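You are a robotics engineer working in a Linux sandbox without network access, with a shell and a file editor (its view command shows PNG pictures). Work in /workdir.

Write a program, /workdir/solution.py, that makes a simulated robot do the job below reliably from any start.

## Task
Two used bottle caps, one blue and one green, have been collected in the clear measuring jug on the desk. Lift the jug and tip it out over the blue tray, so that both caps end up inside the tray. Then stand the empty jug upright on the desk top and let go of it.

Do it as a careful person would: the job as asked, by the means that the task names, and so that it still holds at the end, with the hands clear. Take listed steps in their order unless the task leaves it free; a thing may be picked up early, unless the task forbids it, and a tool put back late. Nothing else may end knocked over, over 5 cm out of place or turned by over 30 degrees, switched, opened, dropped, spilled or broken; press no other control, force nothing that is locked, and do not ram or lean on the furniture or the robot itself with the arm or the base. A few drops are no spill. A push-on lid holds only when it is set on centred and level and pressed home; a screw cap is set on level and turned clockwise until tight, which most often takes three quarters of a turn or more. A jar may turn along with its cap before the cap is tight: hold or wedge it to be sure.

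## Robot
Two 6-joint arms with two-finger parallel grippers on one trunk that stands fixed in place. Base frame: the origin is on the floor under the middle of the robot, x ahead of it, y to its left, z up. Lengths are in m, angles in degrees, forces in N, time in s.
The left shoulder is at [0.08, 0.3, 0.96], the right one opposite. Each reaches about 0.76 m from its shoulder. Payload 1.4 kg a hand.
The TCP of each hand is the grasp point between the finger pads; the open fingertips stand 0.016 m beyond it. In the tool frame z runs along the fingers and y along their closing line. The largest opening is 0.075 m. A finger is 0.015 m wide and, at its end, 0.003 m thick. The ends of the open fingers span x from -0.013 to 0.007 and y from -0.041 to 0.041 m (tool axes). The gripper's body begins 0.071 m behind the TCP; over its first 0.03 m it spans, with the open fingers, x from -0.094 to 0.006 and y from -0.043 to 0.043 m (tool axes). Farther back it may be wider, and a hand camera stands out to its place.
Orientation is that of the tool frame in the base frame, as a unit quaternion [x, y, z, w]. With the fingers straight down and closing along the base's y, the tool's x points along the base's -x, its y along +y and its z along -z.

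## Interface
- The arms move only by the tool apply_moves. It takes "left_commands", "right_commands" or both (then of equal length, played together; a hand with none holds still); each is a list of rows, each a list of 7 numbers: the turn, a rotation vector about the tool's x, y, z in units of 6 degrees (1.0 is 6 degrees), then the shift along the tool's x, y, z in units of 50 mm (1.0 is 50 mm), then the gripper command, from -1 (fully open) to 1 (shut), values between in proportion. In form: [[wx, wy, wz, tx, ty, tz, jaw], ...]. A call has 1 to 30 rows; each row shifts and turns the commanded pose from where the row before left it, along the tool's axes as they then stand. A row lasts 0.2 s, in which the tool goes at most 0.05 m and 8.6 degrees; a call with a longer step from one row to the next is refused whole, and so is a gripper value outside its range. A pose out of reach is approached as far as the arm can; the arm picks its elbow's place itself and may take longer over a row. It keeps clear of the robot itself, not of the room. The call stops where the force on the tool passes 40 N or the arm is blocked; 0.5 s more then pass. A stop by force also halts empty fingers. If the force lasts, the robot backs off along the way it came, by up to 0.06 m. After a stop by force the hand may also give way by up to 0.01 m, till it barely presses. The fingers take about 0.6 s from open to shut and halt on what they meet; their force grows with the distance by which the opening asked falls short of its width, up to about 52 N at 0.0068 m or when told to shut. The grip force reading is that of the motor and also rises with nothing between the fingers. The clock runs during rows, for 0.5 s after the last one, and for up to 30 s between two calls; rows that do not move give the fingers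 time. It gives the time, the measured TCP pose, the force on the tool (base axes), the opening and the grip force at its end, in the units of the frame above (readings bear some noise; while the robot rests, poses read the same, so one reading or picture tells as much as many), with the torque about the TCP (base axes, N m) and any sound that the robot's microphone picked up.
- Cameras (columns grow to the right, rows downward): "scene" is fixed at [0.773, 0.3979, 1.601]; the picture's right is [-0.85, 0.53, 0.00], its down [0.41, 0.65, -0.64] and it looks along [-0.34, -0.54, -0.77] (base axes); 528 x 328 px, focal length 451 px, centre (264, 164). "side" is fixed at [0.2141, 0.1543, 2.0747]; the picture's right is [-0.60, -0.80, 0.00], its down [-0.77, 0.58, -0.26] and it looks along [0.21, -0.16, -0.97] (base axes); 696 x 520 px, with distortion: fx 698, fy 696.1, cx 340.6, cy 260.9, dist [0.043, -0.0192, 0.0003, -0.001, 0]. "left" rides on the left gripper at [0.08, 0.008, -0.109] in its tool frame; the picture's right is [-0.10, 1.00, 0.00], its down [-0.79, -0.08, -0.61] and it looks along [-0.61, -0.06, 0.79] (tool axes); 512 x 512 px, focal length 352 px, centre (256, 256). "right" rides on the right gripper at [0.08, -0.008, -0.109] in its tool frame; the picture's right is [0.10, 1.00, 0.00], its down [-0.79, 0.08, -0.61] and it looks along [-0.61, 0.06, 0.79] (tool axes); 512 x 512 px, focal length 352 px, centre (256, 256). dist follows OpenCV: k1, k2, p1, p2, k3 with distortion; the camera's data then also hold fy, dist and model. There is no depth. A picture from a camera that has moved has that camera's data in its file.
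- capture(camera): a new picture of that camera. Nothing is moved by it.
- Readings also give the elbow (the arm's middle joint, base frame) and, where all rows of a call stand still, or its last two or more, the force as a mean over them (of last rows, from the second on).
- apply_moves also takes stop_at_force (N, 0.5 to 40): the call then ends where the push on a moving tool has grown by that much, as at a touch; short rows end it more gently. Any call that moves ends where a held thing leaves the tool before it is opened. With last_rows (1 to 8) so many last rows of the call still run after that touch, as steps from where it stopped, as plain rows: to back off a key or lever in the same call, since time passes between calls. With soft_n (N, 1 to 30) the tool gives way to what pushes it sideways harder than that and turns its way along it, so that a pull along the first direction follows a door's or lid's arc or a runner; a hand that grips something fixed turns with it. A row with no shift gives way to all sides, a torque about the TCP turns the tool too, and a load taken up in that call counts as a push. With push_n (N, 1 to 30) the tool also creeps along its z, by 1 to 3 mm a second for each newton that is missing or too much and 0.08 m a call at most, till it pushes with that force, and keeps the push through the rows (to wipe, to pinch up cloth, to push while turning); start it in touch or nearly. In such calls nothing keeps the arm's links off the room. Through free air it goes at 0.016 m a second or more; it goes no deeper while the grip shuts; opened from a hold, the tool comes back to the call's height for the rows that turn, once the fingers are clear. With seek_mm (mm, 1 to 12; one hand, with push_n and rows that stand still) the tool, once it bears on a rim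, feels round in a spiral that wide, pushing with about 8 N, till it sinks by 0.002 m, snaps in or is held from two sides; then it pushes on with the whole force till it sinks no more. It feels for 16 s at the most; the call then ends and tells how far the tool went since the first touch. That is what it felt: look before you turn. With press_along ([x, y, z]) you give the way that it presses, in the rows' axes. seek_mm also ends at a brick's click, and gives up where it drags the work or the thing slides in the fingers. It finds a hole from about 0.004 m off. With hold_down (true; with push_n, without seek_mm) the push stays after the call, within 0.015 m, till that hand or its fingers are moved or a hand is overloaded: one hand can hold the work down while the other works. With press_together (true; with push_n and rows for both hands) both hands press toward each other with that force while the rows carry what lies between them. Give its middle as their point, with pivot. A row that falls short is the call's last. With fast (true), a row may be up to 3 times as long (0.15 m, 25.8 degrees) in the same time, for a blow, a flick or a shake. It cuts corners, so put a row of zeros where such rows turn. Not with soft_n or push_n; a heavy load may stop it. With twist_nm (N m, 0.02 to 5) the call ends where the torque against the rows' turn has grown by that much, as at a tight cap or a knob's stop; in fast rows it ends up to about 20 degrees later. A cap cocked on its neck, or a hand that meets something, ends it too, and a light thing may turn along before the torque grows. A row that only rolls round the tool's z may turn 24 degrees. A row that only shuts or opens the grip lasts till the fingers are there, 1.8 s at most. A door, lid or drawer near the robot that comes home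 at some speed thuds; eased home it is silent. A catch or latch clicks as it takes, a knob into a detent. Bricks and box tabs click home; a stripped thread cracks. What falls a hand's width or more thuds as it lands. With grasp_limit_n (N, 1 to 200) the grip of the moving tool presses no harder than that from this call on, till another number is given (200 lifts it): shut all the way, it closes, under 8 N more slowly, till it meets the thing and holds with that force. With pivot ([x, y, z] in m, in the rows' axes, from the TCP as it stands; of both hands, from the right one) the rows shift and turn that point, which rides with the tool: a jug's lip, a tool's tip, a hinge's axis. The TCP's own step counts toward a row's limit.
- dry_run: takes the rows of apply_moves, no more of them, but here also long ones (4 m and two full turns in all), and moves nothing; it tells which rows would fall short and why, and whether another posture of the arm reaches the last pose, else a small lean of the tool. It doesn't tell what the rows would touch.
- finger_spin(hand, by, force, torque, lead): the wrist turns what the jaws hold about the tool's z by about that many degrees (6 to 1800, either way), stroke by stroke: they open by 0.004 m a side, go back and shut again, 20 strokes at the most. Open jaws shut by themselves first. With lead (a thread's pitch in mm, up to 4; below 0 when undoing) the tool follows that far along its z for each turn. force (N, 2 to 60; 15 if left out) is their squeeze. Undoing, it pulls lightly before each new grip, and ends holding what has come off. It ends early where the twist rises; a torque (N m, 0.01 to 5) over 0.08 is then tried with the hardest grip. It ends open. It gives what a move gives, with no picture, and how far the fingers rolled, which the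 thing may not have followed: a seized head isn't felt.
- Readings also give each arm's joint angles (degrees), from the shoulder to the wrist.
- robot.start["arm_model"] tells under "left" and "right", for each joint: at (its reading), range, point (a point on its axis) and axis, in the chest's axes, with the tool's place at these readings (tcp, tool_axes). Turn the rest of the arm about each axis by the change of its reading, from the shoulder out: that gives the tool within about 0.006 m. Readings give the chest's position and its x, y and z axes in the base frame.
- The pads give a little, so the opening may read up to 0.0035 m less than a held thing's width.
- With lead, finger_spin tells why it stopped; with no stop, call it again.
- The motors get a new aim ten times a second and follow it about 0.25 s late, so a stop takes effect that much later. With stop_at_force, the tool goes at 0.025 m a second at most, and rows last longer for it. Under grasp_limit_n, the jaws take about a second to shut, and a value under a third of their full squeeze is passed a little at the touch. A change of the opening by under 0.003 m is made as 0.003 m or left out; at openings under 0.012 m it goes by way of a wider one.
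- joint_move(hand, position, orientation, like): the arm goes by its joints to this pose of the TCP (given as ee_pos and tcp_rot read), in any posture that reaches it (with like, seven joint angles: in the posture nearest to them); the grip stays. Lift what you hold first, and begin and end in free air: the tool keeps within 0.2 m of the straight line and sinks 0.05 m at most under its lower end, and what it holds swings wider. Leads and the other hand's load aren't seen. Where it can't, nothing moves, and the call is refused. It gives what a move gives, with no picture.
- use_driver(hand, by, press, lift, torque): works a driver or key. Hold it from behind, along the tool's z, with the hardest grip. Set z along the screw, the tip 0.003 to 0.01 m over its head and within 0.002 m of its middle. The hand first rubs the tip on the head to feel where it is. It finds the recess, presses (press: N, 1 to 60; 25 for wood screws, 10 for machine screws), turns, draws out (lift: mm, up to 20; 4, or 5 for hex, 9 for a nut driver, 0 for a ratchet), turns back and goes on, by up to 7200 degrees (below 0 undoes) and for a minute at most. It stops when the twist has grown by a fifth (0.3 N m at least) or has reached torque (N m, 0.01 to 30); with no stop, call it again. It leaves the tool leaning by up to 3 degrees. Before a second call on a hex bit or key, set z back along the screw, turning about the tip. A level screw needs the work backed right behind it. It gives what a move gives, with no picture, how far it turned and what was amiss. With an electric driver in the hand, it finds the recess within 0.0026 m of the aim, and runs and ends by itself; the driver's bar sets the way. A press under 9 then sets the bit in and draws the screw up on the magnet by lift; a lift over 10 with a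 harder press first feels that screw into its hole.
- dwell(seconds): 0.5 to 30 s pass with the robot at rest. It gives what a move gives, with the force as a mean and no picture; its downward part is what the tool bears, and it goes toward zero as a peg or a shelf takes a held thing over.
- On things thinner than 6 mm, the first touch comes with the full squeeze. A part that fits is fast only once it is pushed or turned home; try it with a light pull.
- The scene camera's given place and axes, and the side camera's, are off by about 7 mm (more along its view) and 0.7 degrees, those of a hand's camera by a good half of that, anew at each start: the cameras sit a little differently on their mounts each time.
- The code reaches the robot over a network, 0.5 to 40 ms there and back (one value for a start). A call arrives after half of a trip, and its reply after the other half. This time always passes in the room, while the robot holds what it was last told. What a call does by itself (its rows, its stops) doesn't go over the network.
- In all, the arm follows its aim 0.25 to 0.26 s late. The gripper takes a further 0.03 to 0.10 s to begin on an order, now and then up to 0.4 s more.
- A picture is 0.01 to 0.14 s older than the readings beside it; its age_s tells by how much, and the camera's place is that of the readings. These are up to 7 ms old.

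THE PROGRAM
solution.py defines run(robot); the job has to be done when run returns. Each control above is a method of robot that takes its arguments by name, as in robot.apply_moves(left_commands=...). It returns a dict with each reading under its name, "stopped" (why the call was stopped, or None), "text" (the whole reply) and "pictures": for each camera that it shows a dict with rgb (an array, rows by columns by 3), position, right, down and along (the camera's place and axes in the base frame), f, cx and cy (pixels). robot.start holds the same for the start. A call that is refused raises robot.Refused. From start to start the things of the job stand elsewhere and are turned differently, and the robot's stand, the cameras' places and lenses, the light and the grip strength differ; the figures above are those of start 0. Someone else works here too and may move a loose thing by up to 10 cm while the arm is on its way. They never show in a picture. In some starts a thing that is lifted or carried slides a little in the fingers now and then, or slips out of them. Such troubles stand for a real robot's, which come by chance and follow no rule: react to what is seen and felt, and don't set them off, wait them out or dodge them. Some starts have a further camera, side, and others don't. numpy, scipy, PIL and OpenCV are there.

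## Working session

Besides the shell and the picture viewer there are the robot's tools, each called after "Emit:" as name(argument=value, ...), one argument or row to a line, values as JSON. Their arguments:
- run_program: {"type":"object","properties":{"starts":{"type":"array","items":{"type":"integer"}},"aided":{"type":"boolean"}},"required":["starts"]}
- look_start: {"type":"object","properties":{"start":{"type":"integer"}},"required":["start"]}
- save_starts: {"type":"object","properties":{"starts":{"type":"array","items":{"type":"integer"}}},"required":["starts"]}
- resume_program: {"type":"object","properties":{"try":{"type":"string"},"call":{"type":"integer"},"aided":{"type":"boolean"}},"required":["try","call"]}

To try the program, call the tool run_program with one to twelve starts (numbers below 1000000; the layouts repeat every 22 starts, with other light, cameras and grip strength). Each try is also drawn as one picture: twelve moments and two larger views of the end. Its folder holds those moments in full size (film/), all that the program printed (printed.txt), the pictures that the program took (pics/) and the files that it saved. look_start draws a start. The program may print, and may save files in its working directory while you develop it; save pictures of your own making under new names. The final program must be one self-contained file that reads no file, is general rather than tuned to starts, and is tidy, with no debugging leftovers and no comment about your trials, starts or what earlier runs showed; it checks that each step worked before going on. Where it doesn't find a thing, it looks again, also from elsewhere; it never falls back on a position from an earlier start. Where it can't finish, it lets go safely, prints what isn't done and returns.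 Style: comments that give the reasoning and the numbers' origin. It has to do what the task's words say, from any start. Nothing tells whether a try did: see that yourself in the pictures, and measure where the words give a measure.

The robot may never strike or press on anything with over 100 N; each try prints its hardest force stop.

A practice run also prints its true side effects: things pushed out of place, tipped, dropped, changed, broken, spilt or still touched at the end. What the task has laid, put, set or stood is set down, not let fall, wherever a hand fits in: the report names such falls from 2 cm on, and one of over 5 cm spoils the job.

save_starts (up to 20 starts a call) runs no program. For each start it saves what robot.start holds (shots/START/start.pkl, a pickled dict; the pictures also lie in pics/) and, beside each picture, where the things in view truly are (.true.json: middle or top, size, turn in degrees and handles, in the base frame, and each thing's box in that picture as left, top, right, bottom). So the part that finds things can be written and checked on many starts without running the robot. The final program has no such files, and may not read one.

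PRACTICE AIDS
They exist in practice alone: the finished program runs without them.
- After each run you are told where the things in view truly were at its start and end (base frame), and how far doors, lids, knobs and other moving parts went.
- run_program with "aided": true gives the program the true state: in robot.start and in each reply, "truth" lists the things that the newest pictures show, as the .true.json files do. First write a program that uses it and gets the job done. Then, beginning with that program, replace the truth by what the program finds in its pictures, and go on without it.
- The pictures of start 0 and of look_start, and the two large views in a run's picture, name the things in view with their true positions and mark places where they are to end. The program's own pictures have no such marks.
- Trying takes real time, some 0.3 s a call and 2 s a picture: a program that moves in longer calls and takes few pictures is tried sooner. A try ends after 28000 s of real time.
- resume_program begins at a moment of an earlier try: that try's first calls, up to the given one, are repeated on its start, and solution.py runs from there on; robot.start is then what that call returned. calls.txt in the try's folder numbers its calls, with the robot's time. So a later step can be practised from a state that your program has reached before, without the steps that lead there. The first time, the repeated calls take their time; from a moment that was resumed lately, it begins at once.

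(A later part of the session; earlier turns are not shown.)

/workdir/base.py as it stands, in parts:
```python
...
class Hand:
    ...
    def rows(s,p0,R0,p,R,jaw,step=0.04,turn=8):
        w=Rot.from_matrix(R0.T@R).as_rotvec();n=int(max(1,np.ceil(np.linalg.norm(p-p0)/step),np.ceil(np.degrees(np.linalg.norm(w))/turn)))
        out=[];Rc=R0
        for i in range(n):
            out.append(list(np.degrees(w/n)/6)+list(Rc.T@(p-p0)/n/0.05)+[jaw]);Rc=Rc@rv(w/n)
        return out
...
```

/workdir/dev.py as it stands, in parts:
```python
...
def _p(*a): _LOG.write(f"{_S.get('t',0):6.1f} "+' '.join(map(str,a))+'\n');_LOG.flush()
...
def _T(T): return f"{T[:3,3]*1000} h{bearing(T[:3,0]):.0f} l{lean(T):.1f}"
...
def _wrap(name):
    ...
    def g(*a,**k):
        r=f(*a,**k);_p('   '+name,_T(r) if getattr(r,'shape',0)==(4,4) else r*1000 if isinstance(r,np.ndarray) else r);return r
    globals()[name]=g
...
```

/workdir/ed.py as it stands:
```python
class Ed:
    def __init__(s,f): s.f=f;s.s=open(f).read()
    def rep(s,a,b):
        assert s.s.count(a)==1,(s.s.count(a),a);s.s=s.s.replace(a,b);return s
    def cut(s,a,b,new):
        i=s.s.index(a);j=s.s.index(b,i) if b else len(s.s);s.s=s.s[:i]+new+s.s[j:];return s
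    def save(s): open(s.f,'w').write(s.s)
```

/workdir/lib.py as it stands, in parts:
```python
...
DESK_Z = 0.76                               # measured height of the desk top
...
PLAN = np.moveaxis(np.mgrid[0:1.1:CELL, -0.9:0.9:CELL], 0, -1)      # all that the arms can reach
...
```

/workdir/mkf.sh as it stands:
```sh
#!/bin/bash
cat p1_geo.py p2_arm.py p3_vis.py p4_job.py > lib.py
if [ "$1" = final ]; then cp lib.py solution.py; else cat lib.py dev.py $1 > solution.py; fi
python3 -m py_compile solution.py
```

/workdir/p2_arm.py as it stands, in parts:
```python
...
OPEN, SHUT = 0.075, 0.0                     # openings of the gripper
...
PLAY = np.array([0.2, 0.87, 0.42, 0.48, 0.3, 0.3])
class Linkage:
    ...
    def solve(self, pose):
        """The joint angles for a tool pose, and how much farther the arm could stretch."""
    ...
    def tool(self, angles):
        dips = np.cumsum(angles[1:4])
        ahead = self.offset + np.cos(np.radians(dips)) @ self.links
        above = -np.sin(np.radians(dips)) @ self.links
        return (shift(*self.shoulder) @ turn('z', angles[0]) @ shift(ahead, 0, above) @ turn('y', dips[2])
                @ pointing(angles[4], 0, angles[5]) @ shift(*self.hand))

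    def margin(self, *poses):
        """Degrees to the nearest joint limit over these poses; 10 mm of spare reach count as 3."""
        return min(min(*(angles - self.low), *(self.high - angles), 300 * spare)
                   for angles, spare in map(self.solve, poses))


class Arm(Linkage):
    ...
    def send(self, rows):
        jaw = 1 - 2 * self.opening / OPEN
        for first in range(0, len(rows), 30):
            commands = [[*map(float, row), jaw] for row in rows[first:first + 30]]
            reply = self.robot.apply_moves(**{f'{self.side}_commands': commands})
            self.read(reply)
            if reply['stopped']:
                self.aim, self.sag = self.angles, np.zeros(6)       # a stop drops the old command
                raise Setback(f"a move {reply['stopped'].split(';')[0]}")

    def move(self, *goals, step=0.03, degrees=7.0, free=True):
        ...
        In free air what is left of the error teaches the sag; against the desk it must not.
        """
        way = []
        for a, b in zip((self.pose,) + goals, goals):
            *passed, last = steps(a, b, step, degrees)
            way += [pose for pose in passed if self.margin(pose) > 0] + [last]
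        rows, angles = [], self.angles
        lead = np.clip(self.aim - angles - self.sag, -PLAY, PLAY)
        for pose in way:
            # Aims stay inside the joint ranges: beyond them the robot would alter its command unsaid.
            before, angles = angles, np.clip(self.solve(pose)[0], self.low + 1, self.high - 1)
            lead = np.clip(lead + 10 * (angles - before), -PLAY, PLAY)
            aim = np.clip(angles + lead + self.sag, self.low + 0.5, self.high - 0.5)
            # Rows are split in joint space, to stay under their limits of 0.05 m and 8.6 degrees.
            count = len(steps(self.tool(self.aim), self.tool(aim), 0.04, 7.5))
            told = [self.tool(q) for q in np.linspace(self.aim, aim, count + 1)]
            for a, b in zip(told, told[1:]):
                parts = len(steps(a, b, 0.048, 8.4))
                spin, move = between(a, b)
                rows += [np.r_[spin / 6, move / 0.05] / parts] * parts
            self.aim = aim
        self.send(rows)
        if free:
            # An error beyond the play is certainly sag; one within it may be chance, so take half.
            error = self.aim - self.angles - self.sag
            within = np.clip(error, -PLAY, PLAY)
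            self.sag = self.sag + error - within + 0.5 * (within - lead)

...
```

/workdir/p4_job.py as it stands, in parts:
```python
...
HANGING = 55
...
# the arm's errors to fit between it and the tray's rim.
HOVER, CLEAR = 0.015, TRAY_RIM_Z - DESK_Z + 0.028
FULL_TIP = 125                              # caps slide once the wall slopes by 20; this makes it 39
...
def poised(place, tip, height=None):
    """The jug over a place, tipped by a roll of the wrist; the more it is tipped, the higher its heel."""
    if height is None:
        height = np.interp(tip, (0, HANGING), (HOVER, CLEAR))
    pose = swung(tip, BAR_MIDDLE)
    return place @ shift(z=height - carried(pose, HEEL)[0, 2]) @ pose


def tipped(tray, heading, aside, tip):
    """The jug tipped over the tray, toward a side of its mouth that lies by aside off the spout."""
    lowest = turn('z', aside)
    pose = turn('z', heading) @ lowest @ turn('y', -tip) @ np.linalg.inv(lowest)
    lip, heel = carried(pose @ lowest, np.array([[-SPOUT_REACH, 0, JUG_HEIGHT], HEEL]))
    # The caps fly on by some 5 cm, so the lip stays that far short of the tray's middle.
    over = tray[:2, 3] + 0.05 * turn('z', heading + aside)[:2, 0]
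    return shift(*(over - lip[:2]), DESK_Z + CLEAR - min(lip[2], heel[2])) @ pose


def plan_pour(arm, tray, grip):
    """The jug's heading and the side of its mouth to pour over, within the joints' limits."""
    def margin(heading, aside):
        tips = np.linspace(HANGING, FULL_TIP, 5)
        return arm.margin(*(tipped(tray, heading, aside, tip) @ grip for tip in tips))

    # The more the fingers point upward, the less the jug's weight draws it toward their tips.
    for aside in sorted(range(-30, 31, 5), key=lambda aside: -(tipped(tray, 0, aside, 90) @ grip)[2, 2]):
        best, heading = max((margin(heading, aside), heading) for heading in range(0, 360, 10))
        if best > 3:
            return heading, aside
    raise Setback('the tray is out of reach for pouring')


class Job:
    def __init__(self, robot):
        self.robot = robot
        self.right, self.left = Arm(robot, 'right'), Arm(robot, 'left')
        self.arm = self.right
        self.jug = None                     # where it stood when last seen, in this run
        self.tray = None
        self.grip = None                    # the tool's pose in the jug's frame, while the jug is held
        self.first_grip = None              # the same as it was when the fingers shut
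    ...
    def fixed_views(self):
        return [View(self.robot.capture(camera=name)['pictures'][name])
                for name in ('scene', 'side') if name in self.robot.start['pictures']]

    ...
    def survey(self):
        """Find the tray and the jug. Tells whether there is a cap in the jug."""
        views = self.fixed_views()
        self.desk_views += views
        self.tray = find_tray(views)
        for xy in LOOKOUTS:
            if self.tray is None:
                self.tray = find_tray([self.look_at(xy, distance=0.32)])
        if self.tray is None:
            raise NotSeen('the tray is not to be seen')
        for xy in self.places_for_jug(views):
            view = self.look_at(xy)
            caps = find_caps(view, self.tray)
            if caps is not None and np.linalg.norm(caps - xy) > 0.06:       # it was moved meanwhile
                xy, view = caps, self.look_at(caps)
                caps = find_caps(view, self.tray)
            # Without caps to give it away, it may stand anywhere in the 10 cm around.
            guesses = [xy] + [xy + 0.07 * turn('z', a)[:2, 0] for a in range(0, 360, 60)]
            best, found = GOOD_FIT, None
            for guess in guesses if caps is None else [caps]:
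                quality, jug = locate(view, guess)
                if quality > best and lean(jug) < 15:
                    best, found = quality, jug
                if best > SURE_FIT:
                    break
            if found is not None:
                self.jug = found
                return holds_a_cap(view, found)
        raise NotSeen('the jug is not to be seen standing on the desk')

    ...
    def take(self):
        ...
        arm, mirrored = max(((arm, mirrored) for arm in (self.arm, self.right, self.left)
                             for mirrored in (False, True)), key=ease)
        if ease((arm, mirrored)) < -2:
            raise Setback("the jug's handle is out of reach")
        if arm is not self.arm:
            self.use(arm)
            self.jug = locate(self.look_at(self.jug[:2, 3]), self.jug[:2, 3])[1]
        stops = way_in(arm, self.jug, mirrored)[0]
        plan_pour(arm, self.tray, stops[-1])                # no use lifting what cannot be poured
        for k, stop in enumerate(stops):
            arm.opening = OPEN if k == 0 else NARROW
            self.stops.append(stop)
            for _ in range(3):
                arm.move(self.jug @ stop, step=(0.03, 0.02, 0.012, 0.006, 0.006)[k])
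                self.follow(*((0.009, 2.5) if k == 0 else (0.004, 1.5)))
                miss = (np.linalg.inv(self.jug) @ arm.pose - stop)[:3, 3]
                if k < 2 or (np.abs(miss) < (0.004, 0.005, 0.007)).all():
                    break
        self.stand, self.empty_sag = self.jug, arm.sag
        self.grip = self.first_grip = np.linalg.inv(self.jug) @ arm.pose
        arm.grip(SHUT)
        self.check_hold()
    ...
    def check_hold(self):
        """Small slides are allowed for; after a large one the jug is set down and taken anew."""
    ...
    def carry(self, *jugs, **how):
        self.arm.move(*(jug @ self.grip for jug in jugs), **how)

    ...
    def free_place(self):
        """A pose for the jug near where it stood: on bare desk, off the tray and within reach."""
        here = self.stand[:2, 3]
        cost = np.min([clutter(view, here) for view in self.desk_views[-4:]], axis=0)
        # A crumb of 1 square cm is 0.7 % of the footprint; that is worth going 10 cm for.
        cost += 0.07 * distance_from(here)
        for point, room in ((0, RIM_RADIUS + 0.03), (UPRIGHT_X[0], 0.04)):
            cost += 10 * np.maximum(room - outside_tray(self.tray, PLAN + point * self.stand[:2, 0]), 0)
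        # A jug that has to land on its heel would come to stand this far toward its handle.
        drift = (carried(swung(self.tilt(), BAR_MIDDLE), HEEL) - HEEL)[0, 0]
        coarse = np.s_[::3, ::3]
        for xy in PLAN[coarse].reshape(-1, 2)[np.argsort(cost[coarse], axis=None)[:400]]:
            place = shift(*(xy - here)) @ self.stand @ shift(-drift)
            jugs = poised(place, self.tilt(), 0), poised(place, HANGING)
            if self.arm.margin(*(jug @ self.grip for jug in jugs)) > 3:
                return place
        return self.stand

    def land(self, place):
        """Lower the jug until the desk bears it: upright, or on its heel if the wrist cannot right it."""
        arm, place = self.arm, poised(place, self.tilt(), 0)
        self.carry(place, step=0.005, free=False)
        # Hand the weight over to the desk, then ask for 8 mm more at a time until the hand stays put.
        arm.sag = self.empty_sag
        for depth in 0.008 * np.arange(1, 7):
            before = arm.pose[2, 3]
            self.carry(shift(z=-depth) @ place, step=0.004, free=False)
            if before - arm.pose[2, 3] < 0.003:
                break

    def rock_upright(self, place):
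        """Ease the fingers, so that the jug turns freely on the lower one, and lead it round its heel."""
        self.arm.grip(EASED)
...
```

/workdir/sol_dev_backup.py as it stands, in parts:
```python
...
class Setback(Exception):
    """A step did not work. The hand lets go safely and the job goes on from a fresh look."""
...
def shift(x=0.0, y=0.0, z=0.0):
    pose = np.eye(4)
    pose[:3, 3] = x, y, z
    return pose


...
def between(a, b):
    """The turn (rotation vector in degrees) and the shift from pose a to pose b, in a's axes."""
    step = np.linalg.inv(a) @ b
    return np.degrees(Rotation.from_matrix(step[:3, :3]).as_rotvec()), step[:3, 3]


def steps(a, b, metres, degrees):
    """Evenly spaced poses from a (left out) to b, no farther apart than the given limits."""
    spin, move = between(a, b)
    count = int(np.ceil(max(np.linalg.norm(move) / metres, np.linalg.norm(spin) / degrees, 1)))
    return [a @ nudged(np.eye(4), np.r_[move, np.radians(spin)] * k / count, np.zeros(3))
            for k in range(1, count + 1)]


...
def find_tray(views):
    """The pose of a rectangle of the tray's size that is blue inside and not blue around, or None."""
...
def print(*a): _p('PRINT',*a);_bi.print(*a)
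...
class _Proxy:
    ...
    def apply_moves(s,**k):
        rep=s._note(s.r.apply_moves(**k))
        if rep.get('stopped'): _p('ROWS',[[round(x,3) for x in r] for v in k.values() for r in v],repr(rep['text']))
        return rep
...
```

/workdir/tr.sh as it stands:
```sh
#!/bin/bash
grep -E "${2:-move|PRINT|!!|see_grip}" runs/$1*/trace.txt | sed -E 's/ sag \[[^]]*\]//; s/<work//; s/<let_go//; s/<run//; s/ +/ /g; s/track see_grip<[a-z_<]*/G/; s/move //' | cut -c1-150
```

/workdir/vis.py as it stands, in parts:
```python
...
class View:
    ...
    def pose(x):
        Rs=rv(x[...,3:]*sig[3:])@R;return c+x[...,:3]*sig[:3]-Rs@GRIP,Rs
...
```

```bash
cd /workdir && mkdir -p old3 && cp p?_*.py old3/ && python3 - <<'EOF'
from ed import Ed
e=Ed('p2_arm.py')
e.rep('''    def margin(self, *poses):''','''    def reach(self, pose):
        """Joint angles within their ranges. Where one falls short, the tool's turn gives way, not its place."""
        bent = self.tool(np.clip(self.solve(pose)[0], self.low + 1, self.high - 1))
        bent[:3, 3] = pose[:3, 3]
        return np.clip(self.solve(bent)[0], self.low + 1, self.high - 1)

    def margin(self, *poses):''')
e.rep('''                self.aim, self.sag = self.angles, np.zeros(6)       # a stop drops the old command
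                raise Setback(f"a move {reply['stopped'].split(';')[0]}")
''','''                self.aim = self.angles      # a stop drops the old command
                raise Setback(f"a move {reply['stopped'].split(';')[0]}")

    def rows_to(self, aim):
        """Rows that take the aim there, split in joint space to stay under 0.05 m and 8.6 degrees each."""
        # Aims stay inside the joint ranges: beyond them the robot would alter its command unsaid.
        aim = np.clip(aim, self.low + 0.5, self.high - 0.5)
        count = len(steps(self.tool(self.aim), self.tool(aim), 0.04, 7.5))
        told = [self.tool(angles) for angles in np.linspace(self.aim, aim, count + 1)]
        self.aim, rows = aim, []
        for a, b in zip(told, told[1:]):
            parts = len(steps(a, b, 0.048, 8.4))
            spin, move = between(a, b)
            rows += [np.r_[spin / 6, move / 0.05] / parts] * parts
        return rows
''')
e.cut('''        for pose in way:
''','''            within = np.clip(error''','''        for pose in way:
            before, angles = angles, self.reach(pose)
            lead = np.clip(lead + 10 * (angles - before), -PLAY, PLAY)
            rows += self.rows_to(angles + lead + self.sag)
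        led = self.aim
        if free and self.opening == SHUT:
            # Under a load the arm trails so far that the robot may take it for blocked. Friction
            # holds it without the lead, so that is taken back once the arm has arrived.
            rows += [np.zeros(6)] * 2 + self.rows_to(led - lead)
        self.send(rows)
        if free:
            # An error beyond the play is certainly sag; one within it may be chance, so take half.
            error = led - self.angles - self.sag
''')
e.save()

e=Ed('p4_job.py')
e.rep("TRAY_RIM_Z - DESK_Z + 0.028","TRAY_RIM_Z - DESK_Z + 0.035")
e.rep("DESK_Z + CLEAR - min(lip[2], heel[2])","tray[2, 3] + CLEAR - min(lip[2], heel[2])")
e.cut('''def plan_pour(''','''class Job:''','''def pour_margin(arm, grip, tray, heading, aside):
    return arm.margin(*(tipped(tray, heading, aside, tip) @ grip for tip in np.linspace(HANGING, FULL_TIP, 6)))


def plan_pour(arm, grip, tray, stand):
    """The tray, the jug's heading and the side of its mouth to pour over, within the joints' limits."""
    # An arm's readings are up to 45 mm off in height. Where it saw the jug stand, there is the desk.
    tray = shift(z=stand[2, 3] - tray[2, 3]) @ tray
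    # The more the fingers point upward, the less the jug's weight draws it toward their tips.
    for aside in sorted(range(-30, 31, 5), key=lambda aside: -(tipped(tray, 0, aside, 90) @ grip)[2, 2]):
        best, heading = max((pour_margin(arm, grip, tray, heading, aside), heading) for heading in range(0, 360, 10))
        if best > 4:
            return tray, heading, aside
    raise Setback('the tray is out of reach for pouring')


''')
e.rep("plan_pour(arm, self.tray, stops[-1])                # no use","plan_pour(arm, stops[-1], self.tray, self.jug)      # no use")
e.cut('''        for _ in range(3):
            planned =''','''        self.desk_views += views
        self.poured = True''','''        for _ in range(4):
            planned = plan_pour(self.arm, self.grip, self.tray, self.stand)
            self.carry(tipped(*planned, HANGING))
            self.check_hold()
            views = self.fixed_views()
            # Half hidden by the arm, the tray is found up to 3 cm off, or not at all. It is wide
            # enough to catch the caps 6 cm off their aim.
            tray = find_tray(views)
            if tray is not None and np.linalg.norm(tray[:2, 3] - self.tray[:2, 3]) > 0.035:
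                self.tray = tray
            elif pour_margin(self.arm, self.grip, *planned) > 1:    # a slide on the way may have used it up
                break
        else:
            raise Setback('the jug does not come to rest over the tray')
''')
e.rep("for view in self.desk_views[-4:]]","for view in self.desk_views]")
e.cut('''        coarse = np.s_[::3, ::3]''','''    def land(''','''        coarse = np.s_[::3, ::3]
        best = PLAN[coarse].reshape(-1, 2)[np.argsort(cost[coarse], axis=None)[:300]]

        def ease(place):
            """Room in the joints to bring the jug and to leave it, with some to spare for a slide."""
            way_out = (place @ stop for stop in self.stops[2:])
            return min(self.arm.margin(poised(place, HANGING) @ self.grip, *way_out), 8)

        return max((shift(*(xy - here)) @ self.stand @ shift(-drift) for xy in best), key=ease)

''')
e.rep('''            if before - arm.pose[2, 3] < 0.003:
                break
''','''            if before - arm.pose[2, 3] < 0.003:
                break
        # Stop pressing, or the upper finger would come down on the bar when the fingers open.
        arm.move(arm.pose, free=False)
''')
e.save()
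e=Ed('dev.py')
e.rep("_p('   '+name,_T(r) if getattr(r,'shape',0)==(4,4) else r*1000 if isinstance(r,np.ndarray) else r)","_p('   '+name,_T(r) if getattr(r,'shape',0)==(4,4) else r*1000 if isinstance(r,np.ndarray) else r[1:] if name=='plan_pour' else r)")
e.save()
EOF
./mkf.sh && sed -n 85,135p p2_arm.py
```

```text
        self.pose = shift(*reply[f'{self.side}_ee_pos'])
        self.pose[:3, :3] = Rotation.from_quat(reply[f'{self.side}_tcp_rot']).as_matrix()
        self.angles = self.solve(self.pose)[0]
        self.width = reply[f'{self.side}_grip_width']

    def send(self, rows):
        jaw = 1 - 2 * self.opening / OPEN
        for first in range(0, len(rows), 30):
            commands = [[*map(float, row), jaw] for row in rows[first:first + 30]]
            reply = self.robot.apply_moves(**{f'{self.side}_commands': commands})
            self.read(reply)
            if reply['stopped']:
                self.aim = self.angles      # a stop drops the old command
                raise Setback(f"a move {reply['stopped'].split(';')[0]}")

    def rows_to(self, aim):
        """Rows that take the aim there, split in joint space to stay under 0.05 m and 8.6 degrees each."""
        # Aims stay inside the joint ranges: beyond them the robot would alter its command unsaid.
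        aim = np.clip(aim, self.low + 0.5, self.high - 0.5)
        count = len(steps(self.tool(self.aim), self.tool(aim), 0.04, 7.5))
        told = [self.tool(angles) for angles in np.linspace(self.aim, aim, count + 1)]
        self.aim, rows = aim, []
        for a, b in zip(told, told[1:]):
            parts = len(steps(a, b, 0.048, 8.4))
            spin, move = between(a, b)
            rows += [np.r_[spin / 6, move / 0.05] / parts] * parts
        return rows

    def move(self, *goals, step=0.03, degrees=7.0, free=True):
        """Go through the goals, by step and degrees a row. Each joint's aim leads by its play.

        In free air what is left of the error teaches the sag; against the desk it must not.
        """
        way = []
        for a, b in zip((self.pose,) + goals, goals):
            *passed, last = steps(a, b, step, degrees)
            way += [pose for pose in passed if self.margin(pose) > 0] + [last]
        rows, angles = [], self.angles
        lead = np.clip(self.aim - angles - self.sag, -PLAY, PLAY)
        for pose in way:
            before, angles = angles, self.reach(pose)
            lead = np.clip(lead + 10 * (angles - before), -PLAY, PLAY)
            rows += self.rows_to(angles + lead + self.sag)
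        led = self.aim
        if free and self.opening == SHUT:
            # Under a load the arm trails so far that the robot may take it for blocked. Friction
            # holds it without the lead, so that is taken back once the arm has arrived.
            rows += [np.zeros(6)] * 2 + self.rows_to(led - lead)
        self.send(rows)
        if free:
            # An error beyond the play is certainly sag; one within it may be chance, so take half.
```

Emit:
run_program(
  starts=[104,109,310,82,95,222],
)

```text
start 104: the program ran to its end; ended at 184 s after 79 calls; force stops 0; side effects: jug tipped; picture: runs/039_start104/film.png
truly, at the start (base frame, m): measuring jug middle [0.721, -0.064, 0.833], turned -90.0 degrees; plastic tray middle [0.459, 0.081, 0.782], turned -33.0 degrees; used bottle cap middle [0.74, -0.07, 0.77], turned -90.0 degrees; used bottle cap middle [0.7, -0.03, 0.771], turned -90.0 degrees; grey desk top [0.78, 0.4, 0.76], turned -90.0 degrees; desk bin pedal middle [0.749, 0.47, 0.789], turned to -0.0 degrees (shut 0.0, open 10.0); plaster flake middle [0.659, -0.012, 0.761], turned -90.0 degrees
truly, at the end (base frame, m): measuring jug middle [0.728, -0.06, 0.809], turned -45.0 degrees; plastic tray middle [0.456, 0.083, 0.782], turned -32.0 degrees; used bottle cap middle [0.686, -0.076, 0.773], turned -102.0 degrees; used bottle cap middle [0.721, -0.051, 0.772], turned -60.0 degrees; grey desk top [0.78, 0.4, 0.76], turned -90.0 degrees
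truly, parts that move: desk bin pedal turns from 0 (shut) to 10 (open) degrees: -0 at the start, -0 to -0 on the way, -0 at the end; hand soap bottle pump slides from 0 (shut) to 13 (open) mm: -0 at the start, -0 to -0 on the way, -0 at the end
Setback: a move stopped in row 7 (right hand): the arm was blocked.
Setback: the jug is not to be seen standing on the desk.
Setback: the jug is not to be seen standing on the desk.
Not done: the jug is not to be seen standing on the desk; the caps are not poured out.

start 109: the program ran to its end; ended at 89 s after 51 calls; force stops 0; side effects: none; picture: runs/039_start109/film.png
truly, at the start (base frame, m): measuring jug middle [0.671, -0.014, 0.833], turned -90.0 degrees; plastic tray middle [0.406, -0.121, 0.782], turned 147.0 degrees; used bottle cap middle [0.69, -0.02, 0.77], turned -90.0 degrees; used bottle cap middle [0.65, 0.02, 0.771], turned -90.0 degrees; grey desk top [0.73, 0.45, 0.76], turned -90.0 degrees; plaster flake middle [0.609, 0.038, 0.761], turned -90.0 degrees; desk bin pedal middle [0.699, 0.52, 0.789], turned to -0.0 degrees (shut 0.0, open 10.0); plaster flake middle [0.648, -0.012, 0.76], turned -13.0 degrees; pedal bin middle [0.765, 0.52, 0.916], turned -90.0 degrees; kitchen scale middle [0.64, -0.67, 0.919], turned -90.0 degrees
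truly, at the end (base frame, m): measuring jug middle [0.694, -0.085, 0.832], turned -89.0 degrees; plastic tray middle [0.406, -0.121, 0.782], turned 147.0 degrees; used bottle cap middle [0.351, -0.098, 0.778], turned 5.0 degrees; used bottle cap middle [0.293, -0.135, 0.769], turned -127.0 degrees; grey desk top [0.73, 0.45, 0.76], turned -90.0 degrees; kitchen scale tare button middle [0.554, -0.725, 0.929], slid to -0.0 (shut 0.0, open 0.002); kitchen scale middle [0.64, -0.67, 0.919], turned -90.0 degrees
truly, parts that move: desk bin pedal turns from 0 (shut) to 10 (open) degrees: -0 at the start, -0 to -0 on the way, -0 at the end; hand soap bottle pump slides from 0 (shut) to 13 (open) mm: -0 at the start, -0 to -0 on the way, -0 at the end; green spray bottle trigger turns from 0 (shut) to 20 (open) degrees: -0 at the start, -0 to -0 on the way, -0 at the end; kitchen scale tare button slides from 0 (shut) to 2 (open) mm: -0 at the start, -0 to -0 on the way, -0 at the end
Done: both caps are in the tray and the empty jug stands on the desk.

start 310: the program ran to its end; ended at 162 s after 89 calls; force stops 0; side effects: none; picture: runs/039_start310/film.png
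truly, at the start (base frame, m): measuring jug middle [0.721, 0.036, 0.833], turned -90.0 degrees; plastic tray middle [0.482, -0.022, 0.782], turned 77.0 degrees; used bottle cap middle [0.74, 0.03, 0.77], turned -90.0 degrees; used bottle cap middle [0.7, 0.07, 0.771], turned -90.0 degrees; grey desk top [0.78, 0.5, 0.76], turned -90.0 degrees; plaster flake middle [0.659, 0.088, 0.761], turned -90.0 degrees; plaster flake middle [0.698, 0.038, 0.76], turned -13.0 degrees; kitchen scale middle [0.69, -0.62, 0.919], turned -90.0 degrees
truly, at the end (base frame, m): measuring jug middle [0.732, -0.064, 0.832], turned -86.0 degrees; plastic tray middle [0.482, -0.022, 0.782], turned 77.0 degrees; used bottle cap middle [0.496, 0.016, 0.769], turned 44.0 degrees; used bottle cap middle [0.445, 0.085, 0.769], turned 169.0 degrees; grey desk top [0.78, 0.5, 0.76], turned -90.0 degrees; kitchen scale tare button middle [0.604, -0.675, 0.929], slid to -0.0 (shut 0.0, open 0.002); kitchen scale middle [0.69, -0.62, 0.919], turned -90.0 degrees
truly, parts that move: hand soap bottle pump slides from 0 (shut) to 13 (open) mm: -0 at the start, -0 to -0 on the way, -0 at the end; kitchen scale tare button slides from 0 (shut) to 2 (open) mm: -0 at the start, -0 to -0 on the way, -0 at the end
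Setback: the jug no longer sits square in the fingers.
Done: both caps are in the tray and the empty jug stands on the desk.

start 82: the program ran to its end; ended at 156 s after 94 calls; force stops 0; side effects: none; picture: runs/039_start82/film.png
truly, at the start (base frame, m): measuring jug middle [0.721, -0.064, 0.833], turned -90.0 degrees; plastic tray middle [0.459, 0.081, 0.782], turned -33.0 degrees; used bottle cap middle [0.74, -0.07, 0.77], turned -90.0 degrees; used bottle cap middle [0.7, -0.03, 0.771], turned -90.0 degrees; desk bin pedal middle [0.749, 0.47, 0.789], turned to -0.0 degrees (shut 0.0, open 10.0); plaster flake middle [0.659, -0.012, 0.761], turned -90.0 degrees
truly, at the end (base frame, m): measuring jug middle [0.764, -0.137, 0.832], turned -87.0 degrees; plastic tray middle [0.459, 0.081, 0.782], turned -33.0 degrees; used bottle cap middle [0.491, 0.139, 0.769], turned -119.0 degrees; used bottle cap middle [0.341, 0.057, 0.779], turned 110.0 degrees
truly, parts that move: desk bin pedal turns from 0 (shut) to 10 (open) degrees: -0 at the start, -0 to -0 on the way, -0 at the end; hand soap bottle pump slides from 0 (shut) to 13 (open) mm: -0 at the start, -0 to -0 on the way, -0 at the end; green spray bottle trigger turns from 0 (shut) to 20 (open) degrees: -0 at the start, -0 to -0 on the way, -0 at the end
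Setback: a move stopped in row 7 (right hand): the arm was blocked.
Setback: a move stopped in row 8 (right hand): the arm was blocked.
Setback: a move stopped in row 8 (right hand): the arm was blocked.
Done: both caps are in the tray and the empty jug stands on the desk.

start 95: the program ran to its end; ended at 88 s after 51 calls; force stops 0; side effects: none; picture: runs/039_start95/film.png
truly, at the start (base frame, m): measuring jug middle [0.721, 0.036, 0.833], turned -90.0 degrees; plastic tray middle [0.443, 0.114, 0.782], turned -77.0 degrees; used bottle cap middle [0.74, 0.03, 0.77], turned -90.0 degrees; used bottle cap middle [0.7, 0.07, 0.771], turned -90.0 degrees; plaster flake middle [0.659, 0.088, 0.761], turned -90.0 degrees; kitchen scale middle [0.69, -0.62, 0.919], turned -90.0 degrees
truly, at the end (base frame, m): measuring jug middle [0.749, -0.047, 0.832], turned -89.0 degrees; plastic tray middle [0.443, 0.114, 0.782], turned -77.0 degrees; used bottle cap middle [0.467, 0.111, 0.769], turned -130.0 degrees; used bottle cap middle [0.528, 0.083, 0.769], turned 160.0 degrees; kitchen scale tare button middle [0.604, -0.675, 0.929], slid to -0.0 (shut 0.0, open 0.002); kitchen scale middle [0.69, -0.62, 0.919], turned -90.0 degrees
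truly, parts that move: hand soap bottle pump slides from 0 (shut) to 13 (open) mm: -0 at the start, -0 to -0 on the way, -0 at the end; green spray bottle trigger turns from 0 (shut) to 20 (open) degrees: -0 at the start, -0 to -0 on the way, -0 at the end; kitchen scale tare button slides from 0 (shut) to 2 (open) mm: -0 at the start, -0 to -0 on the way, -0 at the end
Done: both caps are in the tray and the empty jug stands on the desk.

start 222: the program ran to its end; ended at 95 s after 55 calls; force stops 0; side effects: none; picture: runs/039_start222/film.png
truly, at the start (base frame, m): measuring jug middle [0.721, 0.036, 0.833], turned -90.0 degrees; plastic tray middle [0.482, -0.022, 0.782], turned 77.0 degrees; used bottle cap middle [0.74, 0.03, 0.77], turned -90.0 degrees; used bottle cap middle [0.7, 0.07, 0.771], turned -90.0 degrees; grey desk top [0.78, 0.5, 0.76], turned -90.0 degrees; plaster flake middle [0.659, 0.088, 0.761], turned -90.0 degrees; plaster flake middle [0.698, 0.038, 0.76], turned -13.0 degrees
truly, at the end (base frame, m): measuring jug middle [0.761, -0.023, 0.832], turned -89.0 degrees; plastic tray middle [0.482, -0.022, 0.782], turned 77.0 degrees; used bottle cap middle [0.479, 0.038, 0.769], turned 104.0 degrees; used bottle cap middle [0.423, 0.008, 0.769], turned -124.0 degrees; grey desk top [0.78, 0.5, 0.76], turned -90.0 degrees; kitchen scale tare button middle [0.604, -0.675, 0.929], slid to -0.0 (shut 0.0, open 0.002); kitchen scale middle [0.69, -0.62, 0.919], turned -90.0 degrees
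truly, parts that move: hand soap bottle pump slides from 0 (shut) to 13 (open) mm: -0 at the start, -0 to -0 on the way, -0 at the end; kitchen scale tare button slides from 0 (shut) to 2 (open) mm: -0 at the start, -0 to -0 on the way, -0 at the end
Done: both caps are in the tray and the empty jug stands on the desk.
```

```bash
cd /workdir; grep -E "move (carry|land|rock|let)|PRINT|!!|see_grip|ROWS" runs/039_start104/trace.txt | sed -E 's/<work//; s/<let_go//; s/<run//; s/ +/ /g; s/track see_grip<[a-z_<]*/G/; s/move //' | cut -c1-1400 | head -30
```

```text
 28.8 G q0.78 [706.5 -47.1 804.4] h-86 l8.1 TCP [ 73.3 -3.3 135. ] yaw81 pit1 roll100 w12.3
 35.0 #22 carry<take r [ 692.9 -130.7 966.1] err [ -0.2 -0.4 -26.3] [ 3.5 -0.7 -2.1] sag [ 0. -1.3 -0.6 -1.2 -0.2 0.6] m13 w12.2 F49.4
 37.4 !! [] stopped in row 7 (right hand): the arm was blocked; the commanded pose is now the measured one
 37.4 ROWS [[-0.829, 0.03, -0.841, 0.033, 0.669, -0.055, 1.0], [-0.031, 0.105, -1.203, 0.055, 0.31, 0.005, 1.0], [-0.182, 0.016, -1.133, -0.017, 0.35, 0.013, 1.0], [-0.182, 0.016, -1.132, -0.05, 0.297, 0.017, 1.0], [0.0, 0.0, 0.0, 0.0, 0.0, 0.0, 1.0], [0.0, 0.0, 0.0, 0.0, 0.0, 0.0, 1.0], [0.003, -0.017, 0.058, 0.052, -0.075, 0.002, 1.0]] "t: 37.4\nleft_ee_pos: [0.2886, 0.4602, 1.0419]\nleft_tcp_rot: [-0.287, 0.909, 0.092, 0.289]\nleft_wrist_force: [0.9, -0.3, -0.4]\nleft_wrist_torque: [0.01, -0.01, 0.0]\nleft_grip_width: 0.075\nleft_gripper_force: 0.1\nleft_joint angles: [-35.0, -19.9, 0.0, 111.0, 53.5, 90.1, 0.0]\nleft_elbow: [0.0027, 0.26, 1.2079]\nright_ee_pos: [0.685, -0.1385, 1.0059]\nright_tcp_rot: [0.459, 0.493, 0.421, 0.607]\nright_wrist_force: [1.0, -0.8, -0.5]\nright_wrist_torque: [0.03, -0.02, 0.03]\nright_grip_width: 0.0122\nright_gripper_force: 50.3\nright_joint angles: [17.4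, 44.4, 0.0, 97.8, -58.0, 115.5, 75.1]\nright_elbow: [0.2551, -0.2389, 1.1489]\nright joints allow a turn about the tool's z of: [40.0, -190.0]\nchest position: [0.0001, -0.0001, 0.9601]\nchest axes: [[1.0, 0.0, -0.0001], [0.0, 1.0, 0.0], [0.0001, 0.0, 1.0]]\nstops so far: 1\nstopped in row 7 (right hand): the arm was blocked; the commanded pose is now the measured one"
 37.4 #23 carry<take r [ 684.2 -139.8 1019.5] err [ 0.8 1.3 -13.6] [ 2.9 0.5 -1.8] sag [ 0. -1.3 -0.6 -1.2 -0.2 0.6] m27 w12.2 F50.3
 37.4 PRINT Setback: a stopped in row 7 (right hand): the arm was blocked.
 39.8 #24 carry<set_down r [ 729. -27.2 1053.5] err [-3.3 -2.1 17.7] [-1. -1.4 1.6] sag [ 0. 0.2 -1.3 -0.1 -0.1 0.1] m13 w11.4 F49.7
 39.8 G q0.75 [738.4 -70.2 924.2] h-92 l44.7 TCP [ 74.2 -3.7 133.8] yaw77 pit-2 roll97 w11.4
 46.3 #26 carry<set_down r [ 732.1 -25.1 1018.7] err [ 1.9 0.4 -0.9] [ 0. -0. -1.] sag [ 0. -0. -0.6 -0.4 -0.1 1. ] m12 w10.9 F49.8
 46.3 G q0.74 [747.9 -0.6 867.3] h-87 l20.6 TCP [ 73.7 -4.3 134.1] yaw74 pit-3 roll95 w10.9
 53.1 #28 carry<set_down r [738.7 -16.4 944.9] err [ 3.8 0.4 -2.3] [ 0.1 -0.1 -0.6] sag [ 0.2 -0.8 1.8 -1.4 -0.2 1.5] m7 w10.4 F50.0
 53.1 G q0.75 [756.6 70.4 817.9] h-87 l8.4 TCP [ 72.7 -4.5 133.8] yaw72 pit-3 roll94 w10.4
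 55.5 #30 carry<land<set_down r [740. -13.9 929.9] err [-0.3 2. 0. ] [-0.5 0.2 0.7] sag [ 0.2 -0.8 1.8 -1.4 -0.2 1.5] m5 w10.4 F50.2
 56.7 #31 carry<land<set_down r [740. -13.9 921.9] err [ 3.4 -0. 6.2] [-1.1 -0. 1.1] sag [-0.1 -0.1 -0.4 0.7 0.1 0.5] m4 w10.4 F50.2
 57.4 #32 land<set_down r [743.4 -13.9 928.1] err [ 2.5 0.1 27.9] [-2.3 -0.2 1.6] sag [-0.1 -0.1 -0.4 0.7 0.1 0.5] m3 w10.4 F50.1
 119.1 PRINT Setback: the jug is not to be seen standing on the desk.
 177.8 PRINT Setback: the jug is not to be seen standing on the desk.
 183.6 PRINT Not done: the jug is not to be seen standing on the desk; the caps are not poured out.
```

```bash
cd /workdir && grep -E "move (carry|land|rock|let)|PRINT|!!|see_grip|ROWS" runs/039_start82/trace.txt | sed -E 's/<work//; s/<let_go//; s/<run//; s/ +/ /g; s/track see_grip<[a-z_<]*/G/; s/move //' | cut -c1-200 | head -50
```

```text
 26.2 G q0.79 [704.7 -44.5 805.7] h-86 l8.8 TCP [ 73.5 -1. 134.5] yaw81 pit1 roll99 w12.2
 33.1 #20 carry<take r [ 694.6 -130.2 965.7] err [ -0.4 -0.1 -25.9] [ 3.7 -0.8 -2.3] sag [-0.1 -1.1 -0.3 -2.1 -0. 0.4] m14 w12.2 F49.6
 35.5 !! [] stopped in row 7 (right hand): the arm was blocked; the commanded pose is now the measured one
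 35.5 ROWS [[-0.831, 0.132, -0.832, 0.044, 0.651, -0.059, 1.0], [-0.03, 0.006, -1.203, 0.014, 0.315, 0.019, 1.0], [-0.175, 0.014, -1.135, -0.023, 0.349, 0.017, 1.0], [-0.175, 0.013, -1.134, -0.056, 0.
 35.5 #21 carry<take r [ 686.1 -139.7 1019.3] err [ -0.6 0.5 -13.1] [ 2.4 0.7 -1.9] sag [-0.1 -1.1 -0.3 -2.1 -0. 0.4] m27 w12.2 F50.5
 35.5 PRINT Setback: a stopped in row 7 (right hand): the arm was blocked.
 37.9 #22 carry<set_down r [ 714.5 -10.2 1053.5] err [-5. -1.7 17.2] [-1.6 -1.6 1.8] sag [-0.1 0.5 -1.8 0.6 -0.1 0.2] m14 w12.2 F49.9
 37.9 G q0.77 [732.3 -60. 926.7] h-98 l47.9 TCP [ 74.4 -1.2 134.3] yaw81 pit1 roll99 w12.2
 41.8 !! [] stopped in row 8 (right hand): the arm was blocked; the commanded pose is now the measured one
 41.8 ROWS [[0.453, 0.136, 0.784, 0.274, -0.372, -0.001, 1.0], [0.31, 0.106, 0.828, 0.165, -0.222, -0.003, 1.0], [0.114, -0.017, 0.853, 0.085, -0.171, -0.043, 1.0], [0.128, -0.009, 0.841, 0.076, -0.14
 41.8 #24 carry<set_down r [ 717.5 -7.4 1019.4] err [ 3.3 2.8 -11.6] [ 1.4 0.6 -2.2] sag [-0.1 0.5 -1.8 0.6 -0.1 0.2] m15 w12.2 F50.1
 41.8 PRINT Setback: a stopped in row 8 (right hand): the arm was blocked.
 44.0 #25 carry<set_down r [ 714.2 -10.9 1054. ] err [ 2.2 -1.8 -7.9] [ 0.8 -0. 0.1] sag [ 0. -0.4 -1.5 0.5 0.4 -0.3] m15 w12.2 F50.3
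 44.0 G q0.77 [730.5 -64.7 902.7] h-95 l49.3 TCP [ 74.8 -1.2 133.7] yaw81 pit1 roll99 w12.2
 47.5 #27 carry<set_down r [ 717.6 -8. 1019. ] err [0.5 2.3 2.7] [-0. 0.2 -0.3] sag [-0. -0.4 -1.1 -0.3 0.3 0. ] m15 w12.2 F50.3
 47.5 G q0.79 [733.3 13.2 870. ] h-91 l22.3 TCP [ 73.6 -1.2 134.9] yaw81 pit1 roll99 w12.2
 51.5 !! [] stopped in row 8 (right hand): the arm was blocked; the commanded pose is now the measured one
 51.5 ROWS [[0.076, -0.042, 0.985, 0.128, -0.287, -0.032, 1.0], [0.122, -0.009, 0.889, 0.053, -0.262, -0.031, 1.0], [0.142, -0.011, 0.918, 0.033, -0.302, -0.018, 1.0], [0.142, -0.011, 0.918, 0.004, -0
 51.5 #29 carry<set_down r [724.6 1.4 945.9] err [ 2.8 2.2 -6. ] [ 1.2 -0.1 -2. ] sag [-0. -0.4 -1.1 -0.3 0.3 0. ] m12 w12.2 F49.7
 51.5 PRINT Setback: a stopped in row 8 (right hand): the arm was blocked.
 51.5 G q0.77 [735.5 86.3 811. ] h-88 l5.7 TCP [ 73.1 -1. 134.9] yaw81 pit1 roll99 w12.2
 59.0 #31 carry<land<set_down r [ 694.4 -129.8 931.1] err [1.9 0.7 1.9] [-0.7 0.2 0.7] sag [-0. -0.4 -1.1 -0.3 0.3 0. ] m15 w12.2 F49.8
 60.1 #32 carry<land<set_down r [ 694.4 -129.8 923.1] err [ 0.1 -1.4 6.2] [-1.5 0.3 1.5] sag [-0.1 -0.2 -0.1 0.2 0.1 0.2] m15 w12.2 F50.1
 61.5 #33 carry<land<set_down r [ 694.4 -129.8 915.1] err [ 0.4 0. 13.2] [-2.3 0.4 1.7] sag [-0.1 -0.2 -0.1 0.2 0.1 0.2] m15 w11.8 F50.2
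 62.2 #34 land<set_down r [ 694.8 -129.8 928.3] err [-0.8 -0.5 0.2] [-0.5 -0. 0.3] sag [-0.1 -0.2 -0.1 0.2 0.1 0.2] m14 w11.8 F50.6
 98.0 G q0.82 [706.2 -44.8 805.2] h-85 l7.7 TCP [ 73.5 -4. 134.5] yaw82 pit-1 roll100 w12.2
 101.0 #63 carry<take r [ 696.7 -129.4 965.3] err [ -1.2 -2.8 -25.6] [ 3.5 -0.9 -2.7] sag [ 0.1 -1. -0.9 0.4 0. -0.3] m15 w12.2 F49.5
 103.0 #64 carry<take r [ 687.5 -138.8 1018.8] err [-1.8 -1.6 -4.9] [ 0.8 0. -0.1] sag [ 0.1 -0.9 -1.4 0.4 0.2 -0.5] m24 w12.2 F50.4
 103.0 G q0.78 [ 703.5 -120.6 862.6] h-91 l22.3 TCP [ 74.1 -3.9 134.5] yaw81 pit-1 roll100 w12.2
 106.5 #66 carry<take r [ 684. -143. 1053.5] err [-2.1 -1.7 2. ] [-0.1 -0.3 0.5] sag [ 0.3 -0.7 -2.1 0.8 0.2 -0.9] m27 w12.2 F49.7
 106.5 G q0.83 [ 702.5 -195.3 912.2] h-96 l49.0 TCP [ 74.8 -3.6 133.8] yaw81 pit-1 roll99 w12.2
 110.6 #68 carry<pour r [ 560.6 -20.4 1062.7] err [-0.9 -1. 2.3] [-0.7 -0.2 -0.4] sag [ 0.4 -0.6 -2.2 1.3 -0.1 -0.8] m18 w12.2 F49.6
 110.6 G q0.77 [623.4 -51.3 929.1] h-58 l55.4 TCP [ 75.2 -3.8 133.3] yaw81 pit-1 roll99 w12.2
 119.0 !! ['heard: thud, thud'] None
 120.4 #73 carry<pour r [ 561. -20.9 1062.7] err [-2.5 1.9 1. ] [-0.6 0.1 -0.3] sag [ 0.2 -0.6 -2.4 1.8 -0.3 -0.6] m17 w11.5 F49.9
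 123.8 #74 carry<set_down r [ 719.4 -219.1 1053.5] err [-1.8 -3.6 0.4] [ 0.7 -0. 0. ] sag [ 0.3 0.2 -3.1 1.5 -0.2 -0.8] m30 w11.5 F49.8
 123.8 G q0.80 [ 726.1 -268.2 907.7] h-87 l46.7 TCP [ 75. -3.6 133.7] yaw76 pit-3 roll97 w11.5
 130.6 #76 carry<set_down r [ 723.2 -215.1 1018.6] err [ 3.6 2.2 -2.3] [ 0.4 0.2 -0.4] sag [ 0.3 -0.2 -2.3 0.5 -0.1 -0.5] m22 w11.5 F50.0
 130.6 G q0.75 [ 744.6 -193.8 865.3] h-91 l22.7 TCP [ 74.2 -3. 134.1] yaw76 pit-3 roll97 w11.5
 134.2 #78 carry<set_down r [ 731.4 -206.1 944.8] err [4.2 1.5 0.1] [-0.2 -0.1 -0.1] sag [ 0.2 -0.6 -0.9 0. 0. -0.3] m17 w11.5 F49.7
 134.2 G q0.76 [ 750.5 -117.7 819.6] h-88 l8.4 TCP [ 73.8 -3.4 134.2] yaw76 pit-3 roll97 w11.5
 137.0 #80 carry<land<set_down r [ 732.6 -204.2 930. ] err [0.6 1.2 0.1] [0. 0. 0.1] sag [ 0.2 -0.6 -0.9 0. 0. -0.3] m17 w11.5 F50.1
 138.1 #81 carry<land<set_down r [ 732.6 -204.2 922. ] err [ 1.6 -1.7 6. ] [-0.7 -0. 0.1] sag [-0.1 -0.4 -0.2 2.1 0.2 -1. ] m17 w11.5 F50.0
 138.8 #82 land<set_down r [ 734.2 -205.9 928. ] err [0.2 0.1 0.8] [ 0. -0. 0.1] sag [-0.1 -0.4 -0.2 2.1 0.2 -1. ] m17 w11.5 F50.3
 156.0 PRINT Done: both caps are in the tray and the empty jug stands on the desk.
```

```bash
cd /workdir && cat > solution.py <<'EOF'
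import numpy as np,pickle
from scipy.spatial.transform import Rotation as R
np.set_printoptions(precision=1,suppress=True,linewidth=200)
def run(robot):
    r=robot.start;log=open('trace.txt','w')
    def P(*a): print(*a,file=log,flush=True)
    def pose(r):
        T=np.eye(4);T[:3,:3]=R.from_quat(r['right_tcp_rot']).as_matrix();T[:3,3]=r['right_ee_pos'];return T
    def diff(C,T): return (T[:3,3]-C[:3,3])*1000,np.degrees(R.from_matrix(C[:3,:3].T@T[:3,:3]).as_rotvec())
    H=pose(r);H[2,3]+=.03
    def sync(C):
        r=robot.joint_move(hand='right',position=list(map(float,C[:3,3])),orientation=list(map(float,R.from_matrix(C[:3,:3]).as_quat())))
        P('sync',r['t'],*diff(C,pose(r)),r['stopped'],r['right_grip_width']);return r
    P(robot.dry_run(right_commands=[[0,0,0,0,0,0,1]])['text'])
    r=sync(H);P(r['text']);C=H.copy();rng=np.random.default_rng(1);REC=[]
    for k in range(70):
        G=H.copy();kind=rng.integers(3)
        G[:3,3]+=rng.uniform([-.04,-.04,0],[.02,.04,.06]) if kind!=1 else C[:3,3]-H[:3,3]+rng.uniform(-.004,.004,3)
        G[:3,:3]=H[:3,:3]@R.from_euler('z',rng.uniform(-35,-5),degrees=True).as_matrix() if kind!=0 else C[:3,:3]
        n=int(rng.integers(4,7));z=int(rng.choice([0,0,2]));rows=[];a=C
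        rv=R.from_matrix(C[:3,:3].T@G[:3,:3]).as_rotvec()
        for j in range(n):
            M=C[:3,:3]@R.from_rotvec(rv*j/n).as_matrix()
            rows.append([*map(float,np.degrees(rv)/n/6),*map(float,M.T@(G[:3,3]-C[:3,3])/n/.05),1])
        rows+=[[0,0,0,0,0,0,1]]*z
        T0=pose(r);t0=r['t'];r=robot.apply_moves(right_commands=rows)
        P(k,'kind',kind,'n',n,z,'mv',(G[:3,3]-C[:3,3])*1000,f'roll {np.degrees(rv[2]):.0f}','e0',*diff(C,T0),'e1',*diff(G,pose(r)),f"dt {r['t']-t0-.2*len(rows):.2f}",(r['stopped'] or '')[:16],r['right_grip_width'])
        C=G
        if r['stopped']:
            T1=pose(r);r=robot.apply_moves(right_commands=[[0,0,0,0,0,0,1]]*3);P('  zero',*diff(T1,pose(r)))
            T1=pose(r);r=robot.apply_moves(right_commands=[[0,0,0.01,0,0,0,1]]*3);P('  tiny',*diff(T1,pose(r)),r['stopped'])
            r=sync(C)
        if r['right_grip_width']<.005: break
EOF
```

```text
(no output)
```

Emit:
resume_program(
  try="runs/035_start104",
  call=62,
)

```text
start 104: the program ran to its end; ended at 233 s after 87 calls; force stops 0; side effects: jug is still touched; picture: runs/040_start104/film.png
truly, at the start (base frame, m): measuring jug middle [0.721, -0.064, 0.833], turned -90.0 degrees; plastic tray middle [0.459, 0.081, 0.782], turned -33.0 degrees; used bottle cap middle [0.74, -0.07, 0.77], turned -90.0 degrees; used bottle cap middle [0.7, -0.03, 0.771], turned -90.0 degrees; grey desk top [0.78, 0.4, 0.76], turned -90.0 degrees; desk bin pedal middle [0.749, 0.47, 0.789], turned to -0.0 degrees (shut 0.0, open 10.0); plaster flake middle [0.659, -0.012, 0.761], turned -90.0 degrees
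truly, at the end (base frame, m): measuring jug middle [0.68, -0.153, 0.93], turned -82.0 degrees; plastic tray middle [0.459, 0.081, 0.782], turned -33.0 degrees; used bottle cap middle [0.696, -0.15, 0.856], turned -73.0 degrees; used bottle cap middle [0.668, -0.139, 0.853], turned -82.0 degrees; grey desk top [0.78, 0.4, 0.76], turned -90.0 degrees; plaster flake middle [0.698, -0.062, 0.761], turned -14.0 degrees; plaster flake middle [0.659, -0.012, 0.761], turned -90.0 degrees; plaster flake middle [0.787, -0.037, 0.761], turned 141.0 degrees; plaster flake middle [0.732, 0.003, 0.761], turned 64.0 degrees; lid middle [0.99, -0.07, 0.999], turned -90.0 degrees; hand soap bottle pump middle [1.0, -0.175, 0.918], slid to -0.0 (shut 0.0, open 0.013); plaster flake middle [0.845, -0.003, 0.761], turned -142.0 degrees; cleaner bottle middle [0.99, -0.07, 0.884], turned -90.0 degrees; hand soap bottle middle [1.0, -0.185, 0.828], turned -90.0 degrees
truly, parts that move: desk bin pedal turns from 0 (shut) to 10 (open) degrees: -0 at the start, -0 to -0 on the way, -0 at the end; hand soap bottle pump slides from 0 (shut) to 13 (open) mm: -0 at the start, -0 to -0 on the way, -0 at the end
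```

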